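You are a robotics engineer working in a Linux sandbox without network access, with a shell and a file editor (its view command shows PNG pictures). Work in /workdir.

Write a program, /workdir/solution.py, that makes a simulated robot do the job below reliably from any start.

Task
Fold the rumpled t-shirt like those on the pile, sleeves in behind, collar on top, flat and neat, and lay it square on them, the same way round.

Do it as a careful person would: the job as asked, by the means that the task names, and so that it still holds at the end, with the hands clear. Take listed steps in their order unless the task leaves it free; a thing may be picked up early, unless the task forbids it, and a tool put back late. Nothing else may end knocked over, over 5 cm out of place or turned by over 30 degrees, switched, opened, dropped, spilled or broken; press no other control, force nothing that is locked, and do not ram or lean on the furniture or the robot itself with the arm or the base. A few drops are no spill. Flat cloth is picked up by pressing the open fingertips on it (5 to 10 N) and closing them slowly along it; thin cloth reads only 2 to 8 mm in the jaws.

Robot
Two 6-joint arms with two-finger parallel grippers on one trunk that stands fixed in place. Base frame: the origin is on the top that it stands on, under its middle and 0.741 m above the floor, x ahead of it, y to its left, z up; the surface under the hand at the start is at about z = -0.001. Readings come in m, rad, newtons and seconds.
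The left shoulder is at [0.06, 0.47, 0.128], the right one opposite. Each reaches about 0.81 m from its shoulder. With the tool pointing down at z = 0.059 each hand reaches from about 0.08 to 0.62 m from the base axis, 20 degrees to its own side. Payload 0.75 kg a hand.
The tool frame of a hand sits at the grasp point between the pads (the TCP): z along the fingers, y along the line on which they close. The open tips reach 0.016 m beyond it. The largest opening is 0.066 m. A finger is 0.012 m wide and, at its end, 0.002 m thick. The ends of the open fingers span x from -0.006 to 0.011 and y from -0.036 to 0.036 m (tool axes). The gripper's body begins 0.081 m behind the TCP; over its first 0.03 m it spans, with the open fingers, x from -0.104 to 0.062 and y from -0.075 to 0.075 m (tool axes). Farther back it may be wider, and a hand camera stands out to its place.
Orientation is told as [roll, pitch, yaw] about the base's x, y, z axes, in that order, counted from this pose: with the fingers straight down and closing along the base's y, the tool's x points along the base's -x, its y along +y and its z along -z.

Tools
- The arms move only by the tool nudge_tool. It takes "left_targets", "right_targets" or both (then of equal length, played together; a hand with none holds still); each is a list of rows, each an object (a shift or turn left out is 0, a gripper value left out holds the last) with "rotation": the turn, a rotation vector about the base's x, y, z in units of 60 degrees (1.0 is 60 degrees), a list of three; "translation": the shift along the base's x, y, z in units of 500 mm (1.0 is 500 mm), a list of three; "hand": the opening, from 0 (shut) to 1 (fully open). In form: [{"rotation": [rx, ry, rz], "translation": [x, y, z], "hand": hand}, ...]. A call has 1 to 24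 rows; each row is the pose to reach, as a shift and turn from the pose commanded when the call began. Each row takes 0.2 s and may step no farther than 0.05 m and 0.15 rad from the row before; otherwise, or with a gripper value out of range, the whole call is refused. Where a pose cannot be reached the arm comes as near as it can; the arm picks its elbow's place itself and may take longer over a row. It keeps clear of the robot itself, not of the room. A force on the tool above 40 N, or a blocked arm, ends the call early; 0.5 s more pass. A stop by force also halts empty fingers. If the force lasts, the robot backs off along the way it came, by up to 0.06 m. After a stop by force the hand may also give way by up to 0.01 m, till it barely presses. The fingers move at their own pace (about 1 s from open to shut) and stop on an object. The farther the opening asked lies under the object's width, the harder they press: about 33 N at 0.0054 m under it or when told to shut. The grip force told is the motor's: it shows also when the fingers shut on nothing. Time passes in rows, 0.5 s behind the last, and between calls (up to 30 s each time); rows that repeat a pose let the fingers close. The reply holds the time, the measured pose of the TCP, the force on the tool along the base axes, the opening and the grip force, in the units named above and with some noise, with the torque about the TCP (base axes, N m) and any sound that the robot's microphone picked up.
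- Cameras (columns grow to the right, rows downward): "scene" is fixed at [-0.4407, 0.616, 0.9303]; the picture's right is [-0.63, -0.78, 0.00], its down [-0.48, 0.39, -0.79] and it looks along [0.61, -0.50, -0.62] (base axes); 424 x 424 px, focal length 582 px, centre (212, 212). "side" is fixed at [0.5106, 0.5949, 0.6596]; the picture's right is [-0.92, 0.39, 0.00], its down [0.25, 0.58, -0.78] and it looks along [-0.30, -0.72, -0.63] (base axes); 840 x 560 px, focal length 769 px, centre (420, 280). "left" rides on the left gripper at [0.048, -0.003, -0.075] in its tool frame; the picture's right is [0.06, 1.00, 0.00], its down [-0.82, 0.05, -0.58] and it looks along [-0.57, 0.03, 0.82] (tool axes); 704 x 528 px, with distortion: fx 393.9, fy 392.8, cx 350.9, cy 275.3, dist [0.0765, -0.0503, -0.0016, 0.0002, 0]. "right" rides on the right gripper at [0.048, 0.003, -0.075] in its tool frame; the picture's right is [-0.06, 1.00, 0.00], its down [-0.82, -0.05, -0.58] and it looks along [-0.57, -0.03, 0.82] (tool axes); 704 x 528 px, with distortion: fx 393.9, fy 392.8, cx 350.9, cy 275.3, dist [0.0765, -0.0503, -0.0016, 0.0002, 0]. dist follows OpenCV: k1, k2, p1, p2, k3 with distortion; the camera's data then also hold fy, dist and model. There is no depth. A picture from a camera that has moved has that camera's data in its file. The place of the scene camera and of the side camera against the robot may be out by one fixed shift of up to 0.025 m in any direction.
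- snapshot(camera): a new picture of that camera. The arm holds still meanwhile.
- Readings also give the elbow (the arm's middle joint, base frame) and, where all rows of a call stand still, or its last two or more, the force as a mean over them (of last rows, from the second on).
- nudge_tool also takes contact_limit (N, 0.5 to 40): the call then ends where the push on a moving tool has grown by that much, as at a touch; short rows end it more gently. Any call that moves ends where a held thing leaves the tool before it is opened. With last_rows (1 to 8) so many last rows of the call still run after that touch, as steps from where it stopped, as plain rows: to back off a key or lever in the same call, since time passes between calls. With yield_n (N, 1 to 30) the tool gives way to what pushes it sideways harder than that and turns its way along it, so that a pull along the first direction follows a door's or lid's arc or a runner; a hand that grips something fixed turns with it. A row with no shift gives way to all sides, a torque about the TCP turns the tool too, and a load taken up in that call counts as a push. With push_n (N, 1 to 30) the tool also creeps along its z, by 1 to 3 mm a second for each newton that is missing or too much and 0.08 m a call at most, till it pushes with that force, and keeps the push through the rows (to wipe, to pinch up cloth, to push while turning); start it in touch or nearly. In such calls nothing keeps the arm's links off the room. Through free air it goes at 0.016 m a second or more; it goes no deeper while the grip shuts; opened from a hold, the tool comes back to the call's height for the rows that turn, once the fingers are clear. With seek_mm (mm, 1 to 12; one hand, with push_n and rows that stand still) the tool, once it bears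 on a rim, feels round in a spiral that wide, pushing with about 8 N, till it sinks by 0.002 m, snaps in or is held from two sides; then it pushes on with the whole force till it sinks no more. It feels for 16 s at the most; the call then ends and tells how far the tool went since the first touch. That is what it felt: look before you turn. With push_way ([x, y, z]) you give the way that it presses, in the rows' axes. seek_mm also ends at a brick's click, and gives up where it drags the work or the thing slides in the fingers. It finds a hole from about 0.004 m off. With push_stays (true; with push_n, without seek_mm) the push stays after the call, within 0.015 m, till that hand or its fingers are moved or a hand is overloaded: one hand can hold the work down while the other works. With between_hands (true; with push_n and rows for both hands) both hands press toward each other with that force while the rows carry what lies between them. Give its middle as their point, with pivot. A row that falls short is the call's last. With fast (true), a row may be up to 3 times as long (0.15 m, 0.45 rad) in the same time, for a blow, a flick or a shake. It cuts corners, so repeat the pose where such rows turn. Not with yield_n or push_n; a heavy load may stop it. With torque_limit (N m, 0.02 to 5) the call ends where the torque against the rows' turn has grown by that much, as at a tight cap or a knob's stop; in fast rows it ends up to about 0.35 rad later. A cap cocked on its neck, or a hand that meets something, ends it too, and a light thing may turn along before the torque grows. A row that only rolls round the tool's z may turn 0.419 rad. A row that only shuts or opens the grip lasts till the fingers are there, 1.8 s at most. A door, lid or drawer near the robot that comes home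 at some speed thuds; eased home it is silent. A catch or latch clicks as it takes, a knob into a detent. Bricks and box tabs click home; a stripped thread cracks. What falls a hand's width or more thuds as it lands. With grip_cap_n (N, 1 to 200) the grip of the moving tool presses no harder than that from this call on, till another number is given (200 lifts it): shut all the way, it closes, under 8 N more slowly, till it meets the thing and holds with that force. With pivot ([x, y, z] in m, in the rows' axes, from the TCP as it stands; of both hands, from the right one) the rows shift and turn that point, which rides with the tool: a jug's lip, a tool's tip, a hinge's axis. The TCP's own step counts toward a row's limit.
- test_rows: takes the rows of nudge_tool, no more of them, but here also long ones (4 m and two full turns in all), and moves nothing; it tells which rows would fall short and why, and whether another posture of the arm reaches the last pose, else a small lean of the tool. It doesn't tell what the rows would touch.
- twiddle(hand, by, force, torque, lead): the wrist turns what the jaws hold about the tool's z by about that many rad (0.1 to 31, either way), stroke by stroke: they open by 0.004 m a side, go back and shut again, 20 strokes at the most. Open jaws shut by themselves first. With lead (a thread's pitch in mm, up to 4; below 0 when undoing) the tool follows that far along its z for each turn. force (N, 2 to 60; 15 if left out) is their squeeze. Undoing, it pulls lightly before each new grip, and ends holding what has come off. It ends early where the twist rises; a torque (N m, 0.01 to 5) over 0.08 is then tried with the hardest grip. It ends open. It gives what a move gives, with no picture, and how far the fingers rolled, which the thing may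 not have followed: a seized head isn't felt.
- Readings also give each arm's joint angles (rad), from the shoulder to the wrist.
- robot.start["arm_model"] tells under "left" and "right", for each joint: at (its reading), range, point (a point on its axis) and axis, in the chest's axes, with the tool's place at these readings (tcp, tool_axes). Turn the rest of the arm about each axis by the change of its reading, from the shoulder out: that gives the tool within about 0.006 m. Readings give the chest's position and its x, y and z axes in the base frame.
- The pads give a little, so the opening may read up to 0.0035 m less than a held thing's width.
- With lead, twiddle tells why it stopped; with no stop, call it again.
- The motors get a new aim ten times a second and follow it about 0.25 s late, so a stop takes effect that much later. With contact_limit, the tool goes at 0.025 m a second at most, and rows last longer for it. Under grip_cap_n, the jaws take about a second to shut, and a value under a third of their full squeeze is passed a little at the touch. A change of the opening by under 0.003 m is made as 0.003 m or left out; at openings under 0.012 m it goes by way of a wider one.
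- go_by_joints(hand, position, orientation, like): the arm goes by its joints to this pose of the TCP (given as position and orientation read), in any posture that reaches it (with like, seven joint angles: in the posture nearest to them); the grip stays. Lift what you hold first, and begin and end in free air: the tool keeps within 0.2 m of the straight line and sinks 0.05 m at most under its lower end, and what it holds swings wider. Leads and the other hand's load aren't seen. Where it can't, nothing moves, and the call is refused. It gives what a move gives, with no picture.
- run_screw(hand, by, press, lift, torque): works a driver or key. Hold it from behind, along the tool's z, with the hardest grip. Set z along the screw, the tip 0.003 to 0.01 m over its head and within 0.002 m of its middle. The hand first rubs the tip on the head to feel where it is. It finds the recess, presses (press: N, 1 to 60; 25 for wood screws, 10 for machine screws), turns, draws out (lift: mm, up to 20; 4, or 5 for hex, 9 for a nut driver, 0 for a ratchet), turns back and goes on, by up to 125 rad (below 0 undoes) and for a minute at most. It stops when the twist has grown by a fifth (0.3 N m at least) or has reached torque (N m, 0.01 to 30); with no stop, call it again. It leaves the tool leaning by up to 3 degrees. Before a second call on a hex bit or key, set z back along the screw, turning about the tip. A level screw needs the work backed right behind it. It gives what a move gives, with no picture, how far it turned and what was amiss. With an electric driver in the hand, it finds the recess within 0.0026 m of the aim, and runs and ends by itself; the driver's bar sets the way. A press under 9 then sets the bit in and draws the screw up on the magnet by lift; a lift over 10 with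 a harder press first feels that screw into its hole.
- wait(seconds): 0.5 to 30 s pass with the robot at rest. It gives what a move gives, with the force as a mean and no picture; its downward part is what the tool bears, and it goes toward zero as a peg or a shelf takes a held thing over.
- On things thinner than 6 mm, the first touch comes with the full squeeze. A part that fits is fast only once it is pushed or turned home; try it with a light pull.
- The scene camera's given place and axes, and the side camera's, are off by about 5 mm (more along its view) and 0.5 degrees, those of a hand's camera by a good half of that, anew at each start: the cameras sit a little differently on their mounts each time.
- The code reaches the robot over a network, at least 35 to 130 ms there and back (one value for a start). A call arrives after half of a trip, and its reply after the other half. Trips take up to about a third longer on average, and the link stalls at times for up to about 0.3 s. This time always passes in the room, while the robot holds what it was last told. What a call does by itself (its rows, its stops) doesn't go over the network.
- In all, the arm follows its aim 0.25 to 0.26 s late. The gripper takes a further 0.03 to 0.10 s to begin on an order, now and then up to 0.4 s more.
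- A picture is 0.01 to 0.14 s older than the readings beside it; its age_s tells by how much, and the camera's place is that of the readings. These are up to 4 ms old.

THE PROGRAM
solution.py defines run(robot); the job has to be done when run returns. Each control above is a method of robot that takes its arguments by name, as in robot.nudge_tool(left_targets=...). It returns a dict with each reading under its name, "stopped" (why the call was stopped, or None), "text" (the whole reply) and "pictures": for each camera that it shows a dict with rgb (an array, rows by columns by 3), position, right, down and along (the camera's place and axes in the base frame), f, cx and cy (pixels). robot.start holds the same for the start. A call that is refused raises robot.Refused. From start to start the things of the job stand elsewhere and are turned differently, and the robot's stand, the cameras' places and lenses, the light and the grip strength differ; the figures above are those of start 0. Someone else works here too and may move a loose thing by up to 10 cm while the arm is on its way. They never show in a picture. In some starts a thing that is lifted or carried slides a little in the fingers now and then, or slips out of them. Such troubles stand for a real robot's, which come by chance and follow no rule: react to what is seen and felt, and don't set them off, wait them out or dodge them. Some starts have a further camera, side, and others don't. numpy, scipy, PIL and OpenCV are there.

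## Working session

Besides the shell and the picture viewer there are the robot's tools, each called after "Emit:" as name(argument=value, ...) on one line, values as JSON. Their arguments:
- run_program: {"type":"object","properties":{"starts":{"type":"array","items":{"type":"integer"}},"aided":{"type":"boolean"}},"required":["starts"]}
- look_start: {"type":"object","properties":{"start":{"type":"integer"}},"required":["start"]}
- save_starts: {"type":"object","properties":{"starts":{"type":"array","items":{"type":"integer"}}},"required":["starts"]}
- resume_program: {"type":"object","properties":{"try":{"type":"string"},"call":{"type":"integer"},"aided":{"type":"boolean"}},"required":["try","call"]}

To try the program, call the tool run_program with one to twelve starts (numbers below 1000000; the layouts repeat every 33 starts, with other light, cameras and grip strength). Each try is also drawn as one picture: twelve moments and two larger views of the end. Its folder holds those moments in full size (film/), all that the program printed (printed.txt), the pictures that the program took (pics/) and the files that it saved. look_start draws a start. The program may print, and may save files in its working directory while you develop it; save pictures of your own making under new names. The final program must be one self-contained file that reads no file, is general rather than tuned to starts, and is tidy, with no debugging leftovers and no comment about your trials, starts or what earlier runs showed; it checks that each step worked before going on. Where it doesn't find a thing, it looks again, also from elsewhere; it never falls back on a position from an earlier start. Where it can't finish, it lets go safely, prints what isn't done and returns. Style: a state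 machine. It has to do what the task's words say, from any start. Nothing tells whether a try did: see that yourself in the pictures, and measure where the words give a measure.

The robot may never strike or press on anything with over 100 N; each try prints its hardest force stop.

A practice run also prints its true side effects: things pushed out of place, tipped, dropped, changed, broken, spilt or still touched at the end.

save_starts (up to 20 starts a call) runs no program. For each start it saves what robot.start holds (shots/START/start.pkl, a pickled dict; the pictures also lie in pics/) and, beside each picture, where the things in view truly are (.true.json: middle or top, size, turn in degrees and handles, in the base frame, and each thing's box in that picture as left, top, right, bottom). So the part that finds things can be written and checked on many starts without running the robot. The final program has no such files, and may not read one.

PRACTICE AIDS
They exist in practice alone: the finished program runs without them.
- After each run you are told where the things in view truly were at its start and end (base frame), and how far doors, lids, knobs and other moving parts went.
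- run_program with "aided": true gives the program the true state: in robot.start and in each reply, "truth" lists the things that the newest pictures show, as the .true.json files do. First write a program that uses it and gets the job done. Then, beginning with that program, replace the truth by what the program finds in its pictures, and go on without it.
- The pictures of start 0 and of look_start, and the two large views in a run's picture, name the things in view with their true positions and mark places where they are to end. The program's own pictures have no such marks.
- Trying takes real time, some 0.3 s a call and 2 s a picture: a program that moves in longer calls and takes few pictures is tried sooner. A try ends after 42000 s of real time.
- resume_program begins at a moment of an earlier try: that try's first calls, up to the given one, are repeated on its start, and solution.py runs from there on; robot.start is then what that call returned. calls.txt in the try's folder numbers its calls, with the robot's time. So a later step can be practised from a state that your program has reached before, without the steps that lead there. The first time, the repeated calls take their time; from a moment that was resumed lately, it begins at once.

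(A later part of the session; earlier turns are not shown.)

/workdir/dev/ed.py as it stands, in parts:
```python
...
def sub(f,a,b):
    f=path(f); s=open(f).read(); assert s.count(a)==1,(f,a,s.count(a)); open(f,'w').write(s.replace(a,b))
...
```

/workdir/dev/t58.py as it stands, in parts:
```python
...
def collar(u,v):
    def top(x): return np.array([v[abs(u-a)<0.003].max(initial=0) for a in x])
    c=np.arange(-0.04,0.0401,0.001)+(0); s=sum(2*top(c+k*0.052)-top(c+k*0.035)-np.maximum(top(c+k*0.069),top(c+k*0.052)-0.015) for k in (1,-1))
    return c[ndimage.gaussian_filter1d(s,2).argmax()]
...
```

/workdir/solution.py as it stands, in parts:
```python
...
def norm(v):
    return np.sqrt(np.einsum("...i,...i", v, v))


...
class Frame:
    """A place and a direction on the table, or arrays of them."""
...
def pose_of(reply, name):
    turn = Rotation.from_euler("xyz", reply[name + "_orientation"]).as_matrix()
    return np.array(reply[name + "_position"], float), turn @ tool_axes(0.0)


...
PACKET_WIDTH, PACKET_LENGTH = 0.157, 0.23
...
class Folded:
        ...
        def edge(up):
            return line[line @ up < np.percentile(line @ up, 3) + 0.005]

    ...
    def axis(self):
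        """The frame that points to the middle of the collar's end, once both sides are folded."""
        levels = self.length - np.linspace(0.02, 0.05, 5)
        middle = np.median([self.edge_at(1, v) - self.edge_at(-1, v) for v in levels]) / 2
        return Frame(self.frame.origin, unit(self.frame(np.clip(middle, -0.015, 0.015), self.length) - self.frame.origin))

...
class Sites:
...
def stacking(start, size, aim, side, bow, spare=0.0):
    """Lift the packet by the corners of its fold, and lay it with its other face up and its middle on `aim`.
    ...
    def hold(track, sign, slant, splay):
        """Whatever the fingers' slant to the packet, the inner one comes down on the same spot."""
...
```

```bash
cd /workdir && cat dev/fin.sh && awk 'length>125{print FILENAME": "FNR": "length}' src/[a-z]_*.py src/head.txt && wc -l solution.py
```

```text
#!/bin/sh
cd /workdir; cat src/head.txt src/[a-z]_*.py | grep -v '#DEV$' > solution.py; python3 -m py_compile solution.py; grep -c DEV solution.py; wc solution.py
src/a_base.py: 235: 128
src/b_vision.py: 162: 138
src/d_hands.py: 38: 127
src/f_shirt.py: 8: 136
src/f_shirt.py: 173: 130
src/f_shirt.py: 176: 130
src/f_shirt.py: 285: 128
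src/f_shirt.py: 298: 246
src/h_tracks.py: 102: 129
src/h_tracks.py: 140: 133
src/i_job.py: 118: 202
src/i_job.py: 173: 137
src/i_job.py: 298: 131
src/i_job.py: 348: 134
2092 solution.py
```

```bash
cd /workdir && for p in a_base:235 b_vision:162 d_hands:38 f_shirt:8 f_shirt:173 f_shirt:176 f_shirt:285 f_shirt:298 h_tracks:102 h_tracks:140 i_job:118 i_job:173 i_job:298 i_job:348; do f=${p%%:*}; n=${p##*:}; echo "== $p"; sed -n "$((n-1)),$((n+1))p" src/$f.py; done
```

```text
== a_base:235
            DEV.call(self, batch, options)  #DEV
            if self.reply["stopped"] or max(norm(pose_of(self.reply, arm.name)[0] - arm.commanded[0]) for arm in batch) > 0.055:
                for arm in batch:
== b_vision:162
    miss, spots = meet(x)
    DEV.log('cal', len(miss), np.percentile(norm(miss), [50, 80]) * 1e3, [np.degrees(a.offsets) for a in arms], usual_table + x[24])  #DEV
    return usual_table + x[24], spots[norm(miss) < 0.002]
== d_hands:38
    def adapt(self, room, misses):
        """After misses, take a bigger bite with the outer finger lower. Keep the fingertips from straddling a plate's edge."""
        self.opening += 0.008 * min(misses, 2)
== f_shirt:8
# The print on its front: the lettering, then the number above it.
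PRINT = np.array([(-0.05, 0.24), (-0.05, 0.21), (0.05, 0.21), (0.05, 0.24), (0.02, 0.245), (0.02, 0.33), (-0.02, 0.33), (-0.02, 0.245)])
LETTERS_FOOT = 0.219
== f_shirt:173
            parts = [(abs(v - curve) < 0.001) & (u > low) & (u < high) for low, high in spans]
            return np.min([cv2.filter2D(lines, -1, part / part.sum(), borderType=cv2.BORDER_CONSTANT) for part in parts], 0).max()

== f_shirt:176
        shoulders = max(strength(0.42 * abs(u) + slant * u, [(-0.1, -0.062), (0.062, 0.1)]) for slant in (-0.06, 0, 0.06))
        neckline = max(strength(-bend * u ** 2, [(-0.047, -0.022), (-0.022, 0.022), (0.022, 0.047)]) for bend in range(13, 22, 2))
        DEV.nape = shoulders, neckline; DEV.log('nape', np.array(DEV.nape))  #DEV
== f_shirt:285
    def excess(self):
        """How far the shirt reaches beyond the pile: a row for its right side and its fold, one for its left and its collar."""
        return np.array([-self.line.min(0), self.line.max(0)]) - self.pile.size / 2 - EDGE_ROUNDING
== f_shirt:298
                 (max(bulge(v, u), bulge(v, -u), bulge(u, -v)) / MOST_BULGE, "a part of it sticks out")]
        DEV.log('stack', round(self.rise * 1e3), *np.round(excess * 1e3), np.round(np.ptp(line, axis=0) * 1e3), round(self.collar_offset() * 1e3), np.round(np.array([bulge(v, u), bulge(v, -u), bulge(u, -v)]) * 1e3), round(max(flaws)[0], 2))  #DEV
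        return max(flaws)
== h_tracks:102
        (*fold.frame(u - side * share * radius, v + share * slant), max(height * radius, low), 0, tilt)
        for share, height, tilt in ((0.28, 0.45, -0.07), (0.7, 0.82, -0.2), (1.2, 0.85, -0.4), (1.7, 0.5, -0.58), (2, 0, -0.65))]
    track, inward = spaced(track, 0.03), -side * across(fold.frame.up)
== h_tracks:140

    return [[hold(track, sign, slant, splay) for slant in (0.4, 0.8, 1.1) for splay in (0.2, 0.55, 0.9, 1.25) if splay > slant - 0.6]
            for track, sign in zip(both_tracks(states, 0.035, 0.8 + give), (side, -side))]
== i_job:118
        self.match = match
        DEV.log('match', round(match.score * 1e4), round(match.lead * 1e4), round(match.seam_length, 2), round(match.spill, 3), match.face_up, [s is not None for s in match.sleeves + match.waist])  #DEV
        laid_by_sleeves = sum(match.frame.local(place)[1] > WAIST for place, _ in memory.held) == 2
== i_job:173
            size, edges = (100 * abs(errors).max() for errors in (stack.excess().sum(0), stack.excess()))
            print(f"Done in {self.moves} moves: the t-shirt is within {size:.1f} cm of the pile's size and {edges:.1f} cm of its edges.")
        return None
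== i_job:298
        for site, cost in sites.for_folding(self.side):
            holds = stacking(Frame(site(0, -0.015), site.up), (PACKET_WIDTH, PACKET_LENGTH), self.room.pile.frame, self.side, 0.03)
            rated.append((site, cost + 0.25 * min(effort(self.plan(dict(zip(self.arms, holds)))), 20)))
== i_job:348
                aim = Frame(pile.frame(left, ahead), way(heading(pile.up) + turn))
                yield dict(zip(self.arms, stacking(self.fold.axis(), size, aim, self.side, bow, spare))), True, 3 * bow + 1000 * spare
```

```bash
cd /workdir && cat src/head.txt && cat src/i_job.py
```

```text
"""Fold a rumpled t-shirt and lay it square on a pile of folded ones.

The job is a state machine (class Job, at the end). It looks at the shirt after every move and chooses the next:

    find_things   map the table, find the pile, calibrate the arms on their own pictures
    hang          lift the shirt by one corner and lay it as a strip
    spread        stretch it between two corners, till it lies open and face up
    halve         lift it by its waist and lay it doubled, face down
    tug           draw the sleeves out straight
    fold_side     swing each side in by its sleeve
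    stack         lift the packet by its fold and lay it face up on the pile
    check_pile    measure it against the pile; take it off and begin again if it is not neat

Lengths are in metres and angles in radians, in the robot's base frame.
"""
# ---------------------------------------------------------------- the job

MAX_MOVES = 95
MAX_TROUBLES_IN_A_ROW = 10
LAST_NEW_TRY = 50
# How the geometry fails on a picture that makes no sense.
SENSELESS = (ValueError, IndexError, TypeError, ArithmeticError, cv2.error)
BOWS = (0.0, 0.07, 0.14)
# A fold comes to lie this much farther in than the line about which the hand swings.
CREASE_SLIP = 0.008
# A sleeve with a rolled cuff stays up to this much short, however it is pulled.
MOST_SLACK = 0.05
# How far the packet may be aimed to the side of the pile, ahead of it, and turned against it.
MOST_CORRECTION = np.array([0.015, 0.015, 0.12])


class Memory:
    """What is known of the shirt from the last moves."""

    def __init__(self):
        self.ends = None          # two spots about which it lies
        self.held = []            # where its corners were let go, each with the sleeve that it is taken for (1: left)
        self.lowest = None        # where its lowest point came to lie, if it hung by an unknown spot
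        self.spreads = 0          # moves with both hands since it was last hung up
        self.collar_way = None    # the direction of the collar, once it is doubled
        self.site = None          # where it is to be folded
        self.relays = 0           # how often it was lifted and laid again since it was doubled
        self.tugs = []            # the sleeves that were pulled since it was last laid
        self.folded_sides = []
        self.on_pile = False


class Job(Eyes):
    """The state machine. Each state returns the next one, or None at the end."""

    def __init__(self, robot):
        super().__init__(robot)
        self.memory = Memory()
        self.sites = self.sight = self.match = self.fold = None
        self.side = 1
        self.moves = self.hangs = 0
        self.troubles = []
        self.doubted = False
        self.correction = self.misplacement = np.zeros(3)
        self.chance = np.random.default_rng(0)

    def work(self):
        state = self.find_things
        state = DEV.first_state(self) or state  #DEV
        while state is not None and self.moves < MAX_MOVES and len(self.troubles) < MAX_TROUBLES_IN_A_ROW:
            DEV.log('STATE', state.__name__)  #DEV
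            try:
                state = state()
            except (Trouble, self.robot.Refused, *SENSELESS) as trouble:
                DEV.log('TROUBLE', trouble, *[__import__('traceback').format_exc()] * isinstance(trouble, SENSELESS))  #DEV
                self.troubles.append(str(trouble))
                self.moves += 1
                state = self.recover
            if DEV.enough(self): break  #DEV
        if state is not None:
            self.give_up()

    def give_up(self):
        print("Not done: the t-shirt does not lie neatly folded on the pile.", *self.troubles[-1:])
        with suppress(Trouble, self.robot.Refused):
            self.withdraw()

    # -------- states that look

    def find_things(self):
        views = self.survey()
        if self.room.pile is None:
            raise Trouble("the pile is not to be seen")
        self.rate_sites()
        self.memory.ends = Sight(views, self.room).ends()
        return self.inspect

    def rate_sites(self):
        self.sites = Sites(self.arms, self.room)
        # The hands never change sides, so the way that the pile's collar points settles who takes which side.
        self.side = 1 if self.room.pile.up[0] < 0 else -1

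    def search(self):
        """Look over the whole table; a shirt that is not there may have fallen on the pile."""
        views = self.overview()
        try:
            self.memory.ends = Sight(views, self.room).ends()
        except Trouble:
            return self.check_pile
        return self.inspect

    def inspect(self):
        memory = self.memory
        ends, memory.ends = memory.ends, None
        if ends is None:
            return self.search
        self.sight = self.look(ends, 0.005 + 0.004 * len(memory.folded_sides))
        memory.ends = self.sight.ends()
        DEV.mark(self, 'inspect', self.sight.views, job=DEV.job(self))  #DEV
        return self.follow_pile if pile_is_gone(self.sight.views, self.room.pile) else self.judge

    def follow_pile(self):
        if self.measure_pile():
            self.rate_sites()
            self.sight = Sight(self.sight.views, self.room, self.sight.height)
        return self.judge

    def judge(self):
        if self.memory.collar_way is None:
            return self.judge_open
        self.fold = Folded(self.sight, self.memory.collar_way)
        self.memory.collar_way = self.fold.frame.up
        return self.judge_sides if self.memory.folded_sides else self.judge_half

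    def judge_open(self):
        memory, match = self.memory, Match(self.sight)
        self.match = match
        DEV.log('match', round(match.score * 1e4), round(match.lead * 1e4), round(match.seam_length, 2), round(match.spill, 3), match.face_up, [s is not None for s in match.sleeves + match.waist])  #DEV
        laid_by_sleeves = sum(match.frame.local(place)[1] > WAIST for place, _ in memory.held) == 2
        if match.seam_length > 0.08 and match.spill < 0.06 and (match.lead > 0.005 or laid_by_sleeves):
            match.face_up = match.face_up or match.shows_nape(self.sight)
            if match.face_up and match.spill < 0.03 and all(grip is not None for grip in match.waist):
                return self.halve
        elif match.sure and len(memory.held) != 1:
            # Where the print may be covered, the sleeves are taken for the same ones as before.
            match.face_up |= all(sleeve * match.frame.local(place)[0] > 0 for place, sleeve in memory.held)
        elif memory.lowest is not None:
            return self.hang_by_lowest
        else:
            return self.spread if memory.held and memory.spreads < 3 else self.hang
        return self.straighten if all(match.sleeves) and memory.spreads < 4 else self.hang_by_sleeve

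    def judge_half(self):
        fold, memory = self.fold, self.memory
        collar = [fold.length_at(s * 0.045) for s in (1, -1)]
        slack = max(fold.slack(s) for s in (1, -1))
        DEV.log('half', np.array([fold.width, *collar]), *[fold.frame.local(fold.sleeve(s).tip) for s in (1, -1)])  #DEV
        if abs(fold.width - 2 * ARMPIT[0]) > 0.03 or max(collar) > PACKET_LENGTH + 0.022:
            return self.start_over
        if min(collar) < PACKET_LENGTH - 0.017:
            return self.relay
        if slack < (0.012, 0.014, 0.02, 0.03, MOST_SLACK)[len(memory.tugs)]:
            return self.fold_side
        return self.tug if len(memory.tugs) < 4 else self.relay

    def judge_sides(self):
        fold, sides = self.fold, self.memory.folded_sides
        edges = np.array([[fold.edge_at(s, v) for v in (0.03, 0.07, 0.11, 0.15, 0.18)] for s in (1, -1)])
        DEV.log('sides', np.array([fold.width, fold.length]), *edges)  #DEV
        if len(sides) == 1:
            return self.fold_side if abs(fold.width - ARMPIT[0] - PACKET_WIDTH / 2) < 0.02 else self.start_over
        return self.stack if abs(edges.max(1).sum() - PACKET_WIDTH) < 0.03 else self.start_over

    def check_pile(self):
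        self.memory, self.sight = Memory(), None
        views = self.look_at_pile()
        stack = Stack(views, self.room.pile)
        DEV.mark(self, 'end', views, job=DEV.job(self))  #DEV
        if stack.bare:
            raise Trouble("the shirt is not to be seen")
        self.memory.on_pile, self.misplacement = True, stack.misplacement()
        flaw, words = stack.worst_flaw()
        # A result close to the limits is done again, but less readily the longer the job has taken.
        good_enough = np.interp(self.moves, [15, LAST_NEW_TRY], [0.85, 1.0])
        if DEV.force(): return self.unstack  #DEV
        if DEV.once: return None  #DEV
        if flaw > good_enough and self.moves < LAST_NEW_TRY:
            return self.unstack
        if flaw > 1:
            print(f"Not done well: the t-shirt lies on the pile, but {words}.")
        else:
            size, edges = (100 * abs(errors).max() for errors in (stack.excess().sum(0), stack.excess()))
            print(f"Done in {self.moves} moves: the t-shirt is within {size:.1f} cm of the pile's size and {edges:.1f} cm of its edges.")
        return None

    # -------- states that move the shirt

    def start_over(self):
        self.memory = Memory()
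        return self.hang

    def unstack(self):
        """Lift the shirt off the pile by one side, so that the other sleeve falls out; after a miss, by any spot."""
        pile = self.room.pile
        spots = self.chance.uniform(-0.07, 0.07, (2, 2)) if self.misses else [(0.06, 0.02), (-0.06, 0.02)]
        places = sorted((pile.frame(*spot) for spot in spots), key=lambda place: -norm(place))
        return self.hang_by([Corner(place, unit(pile.centre - place), 180) for place in places], None)

    def hang(self):
        """Lift the shirt by the corner that looks most like a sleeve's tip; a guess that failed once is not trusted."""
        sight, luck = self.sight, 0.004 * min(self.hangs, 3) + 0.02 * (self.misses // 2)
        if not sight.corners:
            return self.check_pile
        return self.hang_by(sorted(sight.corners, key=lambda corner: luck * self.chance.random() + min(
            sight.flap_bend(corner), 0.0003 * (corner.angle - 60))), None if self.hangs else 1)

    def hang_by_lowest(self):
        """Whatever the shirt hung by, its lowest point was a true corner."""
        return self.hang_by(sorted(self.sight.corners, key=lambda corner: norm(corner.tip - self.memory.lowest)), 1)

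    def hang_by_sleeve(self):
        """The shirt is made out, but it lies on its face, or out of reach, or only one sleeve shows."""
        for corner, sleeve in zip(self.match.named_sleeves(), (1, -1)):
            if corner and self.misses < 3:
                return self.hang_by([corner] + self.sight.corners, sleeve)
        return self.hang if self.memory.lowest is None else self.hang_by_lowest

    def hang_by(self, corners, sleeve):
        for corner in corners[:4]:
            centre = (self.sight or self.room.pile).centre
            site = self.perform(({arm: hanging(corner, centre, site, bow)}, site, cost + 3 * bow)
                                for bow in BOWS[:2] for arm in self.arms
                                for site, cost in self.sites.for_strip(arm.side, -self.side * (sleeve or 1)))
            if site:
                self.hangs += 1
                self.note_strip(site, sleeve)
                return self.inspect
        raise Trouble("no corner of the shirt is in reach")

    def note_strip(self, site, sleeve):
        self.memory = Memory()
        self.memory.ends = [site(0, 0.12), site(0, 0.37)]
        if sleeve:
            self.memory.held = [(site.origin, sleeve)]
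        else:
            self.memory.lowest = site(0, 1.3 * DIAGONAL)

    def spread(self):
        """Stretch the shirt between a corner that was held and a far one."""
        memory, sight = self.memory, self.sight
        leads = [(sight.corner_near(place, 0.06), sleeve) for place, sleeve in memory.held]
        pairs = [(lead, sleeve, other) for lead, sleeve in leads if lead for other in sight.corners
                 if norm(other.tip - lead.tip) > 0.3 and all(norm(other.tip - place) > 0.05 for place, _ in memory.held)]

        def promise(pair):
            lead, sleeve, other = pair
            line = other.tip - lead.tip
            beside_collar = len(leads) == 1 and sleeve * line @ across(sight.centre - lead.tip) > 0
            luck = 0.01 * min(self.hangs - 1, 6) * self.chance.random()
            return min(norm(line), 0.45) - 0.001 * other.angle + 0.02 * beside_collar + luck

        for lead, sleeve, other in sorted(pairs, key=promise, reverse=True)[:3]:
            if norm(lead.grip - other.grip) > 0.34 and self.spread_by([lead, other][::sleeve], 0.4):
                return self.inspect
        return self.hang

    def spread_by(self, sleeves, least_width):
        """Lay the shirt by the corners taken for its left and its right sleeve, as seen from the front."""
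        corners, memory = sleeves[::-self.side], self.memory
        if Sites.crossing(corners[0].grip, corners[1].grip) > 3:
            return None
        width = np.clip(norm(sleeves[0].grip - sleeves[1].grip) + 0.015, least_width, 0.48)
        site = self.perform((dict(zip(self.arms, spreading(corners, width, self.sight.centre, site, self.side, bow))),
                             site, cost + 3 * bow) for bow in BOWS for site, cost in self.sites.for_spread(self.side))
        if site:
            memory.held = [(site(-s * (width / 2 + 0.01), 0), s) for s in (1, -1)]
            memory.ends = [site(s * 0.12, 0.12) for s in (1, -1)]
            memory.spreads += 1
        return site

    def straighten(self):
        """Both sleeves show, but the shirt does not lie straight: lay it again by them."""
        return self.inspect if self.spread_by(self.match.named_sleeves(), SPAN) else self.hang_by_sleeve

    def halve(self):
        return self.double(np.array(self.match.waist[::-self.side]), 0.0) or self.hang_by_sleeve

    def relay(self):
        """Let the doubled shirt hang once more, so that its collar and sleeves fall out."""
        self.memory.relays += 1
        if self.memory.relays > 2:
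            return self.start_over
        grips = np.array([self.fold.frame(s * self.side * (self.fold.width / 2 - 0.014), 0.01) for s in (1, -1)])
        return self.double(grips, -0.2) or self.start_over

    def double(self, grips, tilt):
        """Lay the shirt doubled; if it can be done, a little aside from its site, to leave room for the first tug."""
        def options():
            for bow in BOWS:
                for site, cost in self.folding_sites(self.sites):
                    away = -np.sign(site.local(self.room.pile.centre)[0]) * across(site.up)
                    body = site(*spaced([(0.21, 0.11), (0.16, 0), (-0.16, 0), (-0.21, 0.11), (-0.16, 0.2), (0.16, 0.2)]).T)
                    aside = Frame(site.origin + self.sites.leeway(body, away, 0.035) * away, site.up)
                    yield dict(zip(self.arms, halving(grips, tilt, aside, self.side, bow))), site, cost + 3 * bow

        site = self.perform(options())
        if site is None:
            return None
        self.memory.site, self.memory.collar_way, self.memory.tugs = site, site.up, []
        self.memory.ends = [site(s * 0.12, 0.11) for s in (1, -1)]
        return self.inspect

    @lru_cache(None)
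    def folding_sites(self, sites):
        """The sites for folding, rated also by how well the packet can be taken from there to the pile."""
        rated = []
        for site, cost in sites.for_folding(self.side):
            holds = stacking(Frame(site(0, -0.015), site.up), (PACKET_WIDTH, PACKET_LENGTH), self.room.pile.frame, self.side, 0.03)
            rated.append((site, cost + 0.25 * min(effort(self.plan(dict(zip(self.arms, holds)))), 20)))
        return sorted(rated, key=lambda entry: entry[1])

    def tug(self):
        """Pull the sleeves in turn, beginning with the one that shows well and has room."""
        fold, memory = self.fold, self.memory
        shifts = {}
        for side in (1, -1):
            tip = fold.sleeve(side).tip
            u, v = fold.frame.local(tip)
            direction = unit(fold.frame(u, (v + FLAT_SLEEVE[1]) / 2) - fold.frame(0, 0.105))
            to_site = FLAT_SLEEVE[0] - side * memory.site.local(tip)[0]
            wanted = np.clip(fold.slack(side) + 2 * fold.slack(-side) + 0.015, to_site, to_site + 0.04)
            shifts[side] = self.sites.pull(self.sight.outline, tip, direction, np.clip(wanted, 0.02, 0.095))
        first = -memory.tugs[-1] if memory.tugs else max(shifts, key=lambda s: norm(shifts[s]) - 0.7 * fold.slack(s))
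        for side in (first, -first):
            if norm(shifts[side]) > 0.012 and self.perform(
                    ({arm: tugging(fold.sleeve(side), shifts[side])}, True, 0) for arm in self.arms):
                memory.tugs.append(side)
                memory.ends = [end + 0.7 * shifts[side] for end in memory.ends]
                return self.inspect
        return self.fold_side if max(fold.slack(1), fold.slack(-1)) < MOST_SLACK else self.relay

    def fold_side(self):
        fold, done = self.fold, self.memory.folded_sides
        sides, crease = (1, -1), PACKET_WIDTH / 2 - 0.004
        if done:
            sides, crease = [-done[0]], PACKET_WIDTH - np.mean([fold.edge_at(done[0], v) for v in (0.05, 0.1, 0.15)])
        side = self.perform(({arm: side_folding(fold, side, crease + CREASE_SLIP, len(done) + 1)}, side, 0)
                            for side in sides for arm in self.arms)
        if side is None:
            return self.start_over
        done.append(side)
        self.memory.ends = [fold.frame(*spot) for spot in (((side * 0.05, 0.11), (-side * 0.13, 0.11)),
                                                          ((-side * 0.03, 0.04), (-side * 0.03, 0.18)))[len(done) - 1]]
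        return self.inspect

    def stack(self):
        """Carry the packet to the pile, allowing for how it came to lie the last time."""
        if not self.measure_pile():
            raise Trouble("the pile is not to be seen")
        pile, size = self.room.pile, (self.fold.width, self.fold.length)
        self.correction = np.clip(self.correction - 0.7 * self.misplacement, -MOST_CORRECTION, MOST_CORRECTION)
        self.misplacement = np.zeros(3)

        def options():
            for spare, bow in product((0, 0.006, 0.012, 0.02), BOWS):
                left, ahead, turn = self.correction * (1 - spare / 0.02)
                aim = Frame(pile.frame(left, ahead), way(heading(pile.up) + turn))
                yield dict(zip(self.arms, stacking(self.fold.axis(), size, aim, self.side, bow, spare))), True, 3 * bow + 1000 * spare

        return self.check_pile if self.perform(options(), opening=0.03) else self.start_over

    def recover(self):
        """Free the hands and look anew; after several troubles in a row, trust nothing that was known of the shirt."""
        self.withdraw()
        if self.memory.on_pile:
            return self.check_pile
        if len(self.troubles) > 3:
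            self.memory = Memory()
        return self.inspect if self.sites else self.find_things

    # -------- one move

    def perform(self, options, opening=0.02):
        """Do the easiest of some (holds, result, cost). Returns its result, or None if none is in reach."""
        plan, result, least = None, None, np.inf
        for holds, outcome, cost in options:
            candidate = self.plan(holds) if cost + 0.3 < least else None
            if cost + effort(candidate) < least:
                plan, result, least = candidate, outcome, cost + effort(candidate)
        DEV.plan(plan, least)  #DEV
        if plan is None:
            return None
        arms = [reach.arm for reach in plan]
        self.hover(plan)
        self.doubted = self.sight and not self.doubted and not all(self.still_lies(self.sight, reach) for reach in plan)
        if self.doubted:
            raise Trouble("the shirt has been moved")
        if not self.pinch(plan):
            raise Trouble("a pinch caught no cloth")
        if not self.carry(plan):
            self.memory = Memory()
            self.set_down(arms)
            raise Trouble("the cloth slipped, or an arm was stopped")
        self.let_go(arms, opening)
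        self.rest(self.arms)
        self.moves += 1
        self.troubles = []
        return result

    def set_down(self, arms):
        """Lay the shirt on the table with a hand that still has it."""
        holding = [arm for arm in arms if self.holding([arm]) and arm.pose[0][2] > 0.06]
        if not holding:
            return
        arm = holding[0]
        self.let_go([self.other(arm)])
        self.rest([self.other(arm)])
        for site, _ in self.sites.for_strip(arm.side, -self.side):
            backwards = spaced([(*site(0, v), z) for v, z, _ in stroke(DIAGONAL - 0.01, 0.04, 0)[:SETTLING_ROWS - 2:-1]])
            plan = self.plan({arm: twisted(heading(site.up), backwards)})
            if plan:
                self.travel({arm: plan[0].joints[-1]}, hand=0.0)
                self.play({arm: [(q, 0.0) for q in plan[0].joints[:0:-1]]})
                self.note_strip(site, None)
                return


@DEV.guard  #DEV
def run(robot):
    Job(robot).work()
```

```bash
cd /workdir/dev && cat ed.py && cat > e_wrap.py <<'EOF'
from ed import *
sub('a_base','''            if self.reply["stopped"] or max(norm(pose_of(self.reply, arm.name)[0] - arm.commanded[0]) for arm in batch) > 0.055:
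''','''            shortfall = max(norm(pose_of(self.reply, arm.name)[0] - arm.commanded[0]) for arm in batch)
            if self.reply["stopped"] or shortfall > 0.055:
''')
sub('d_hands','''"""After misses, take a bigger bite with the outer finger lower. Keep the fingertips from straddling a plate's edge."""''',
 '''"""After misses, take a bigger bite with the outer finger lower. Do not straddle a plate's edge."""''')
sub('f_shirt','''(0.05, 0.24), (0.02, 0.245), (0.02, 0.33), (-0.02, 0.33), (-0.02, 0.245)])''','''(0.05, 0.24),
                  (0.02, 0.245), (0.02, 0.33), (-0.02, 0.33), (-0.02, 0.245)])''')
sub('f_shirt','''            return np.min([cv2.filter2D(lines, -1, part / part.sum(), borderType=cv2.BORDER_CONSTANT) for part in parts], 0).max()
''','''            answers = [cv2.filter2D(lines, -1, part / part.sum(), borderType=cv2.BORDER_CONSTANT) for part in parts]
            return np.min(answers, 0).max()
''')
sub('f_shirt','''(0.022, 0.047)]) for bend in range(13, 22, 2))''','''(0.022, 0.047)])
                       for bend in range(13, 22, 2))''')
sub('f_shirt','''"""How far the shirt reaches beyond the pile: a row for its right side and its fold, one for its left and its collar."""''',
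 '''"""How far the shirt reaches beyond the pile: [[at its right side, its fold], [its left side, its collar]]."""''')
sub('h_tracks','''        for share, height, tilt in ((0.28, 0.45, -0.07), (0.7, 0.82, -0.2), (1.2, 0.85, -0.4), (1.7, 0.5, -0.58), (2, 0, -0.65))]''',
'''        for share, height, tilt in ((0.28, 0.45, -0.07), (0.7, 0.82, -0.2), (1.2, 0.85, -0.4), (1.7, 0.5, -0.58),
                                    (2, 0, -0.65))]''')
sub('h_tracks','''    return [[hold(track, sign, slant, splay) for slant in (0.4, 0.8, 1.1) for splay in (0.2, 0.55, 0.9, 1.25) if splay > slant - 0.6]
''','''    return [[hold(track, sign, slant, splay)
             for slant in (0.4, 0.8, 1.1) for splay in (0.2, 0.55, 0.9, 1.25) if splay > slant - 0.6]
''')
sub('i_job','''            print(f"Done in {self.moves} moves: the t-shirt is within {size:.1f} cm of the pile's size and {edges:.1f} cm of its edges.")
''','''            print(f"Done in {self.moves} moves: the t-shirt is within {size:.1f} cm of the pile's size "
                  f"and {edges:.1f} cm of its edges.")
''')
sub('i_job','''            holds = stacking(Frame(site(0, -0.015), site.up), (PACKET_WIDTH, PACKET_LENGTH), self.room.pile.frame, self.side, 0.03)
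''','''            packet = Frame(site(0, -0.015), site.up)
            holds = stacking(packet, (PACKET_WIDTH, PACKET_LENGTH), self.room.pile.frame, self.side, 0.03)
''')
sub('i_job','''                yield dict(zip(self.arms, stacking(self.fold.axis(), size, aim, self.side, bow, spare))), True, 3 * bow + 1000 * spare
''','''                holds = stacking(self.fold.axis(), size, aim, self.side, bow, spare)
                yield dict(zip(self.arms, holds)), True, 3 * bow + 1000 * spare
''')
EOF
PYTHONPATH=. python3 e_wrap.py && sh fin.sh && awk 'length>125{print FNR": "length}' ../solution.py; python3 -m pyflakes ../solution.py 2>&1 | head
```

```text
def path(f): return '/workdir/'+(f if '/' in f else 'src/'+f+'.py')
def sub(f,a,b):
    f=path(f); s=open(f).read(); assert s.count(a)==1,(f,a,s.count(a)); open(f,'w').write(s.replace(a,b))
def between(f,a,b,new):
    f=path(f); s=open(f).read(); i=s.index(a); j=s.index(b,i+1) if b else len(s); open(f,'w').write(s[:i]+new+s[j:])
0
  2101  12647 102768 solution.py
python3.13: No module named pyflakes
```

```bash
cd /workdir && python3 -c "
import random
random.seed(12)
lay=list(range(33)); random.shuffle(lay)
print([ (33*random.randint(10,300)+l, l) for l in lay])
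" && cp solution.py dev/solution_090.py
```

```text
[(1372, 19), (8916, 6), (4101, 9), (1876, 28), (7483, 25), (7844, 23), (2233, 22), (7459, 1), (2617, 10), (9467, 29), (5613, 3), (9748, 13), (3071, 2), (1193, 5), (9720, 18), (3227, 26), (8901, 24), (1747, 31), (7102, 7), (7406, 14), (8270, 20), (8390, 8), (6813, 15), (9498, 27), (825, 0), (1728, 12), (3568, 4), (4730, 11), (6368, 32), (6451, 16), (6852, 21), (5561, 17), (2274, 30)]
```

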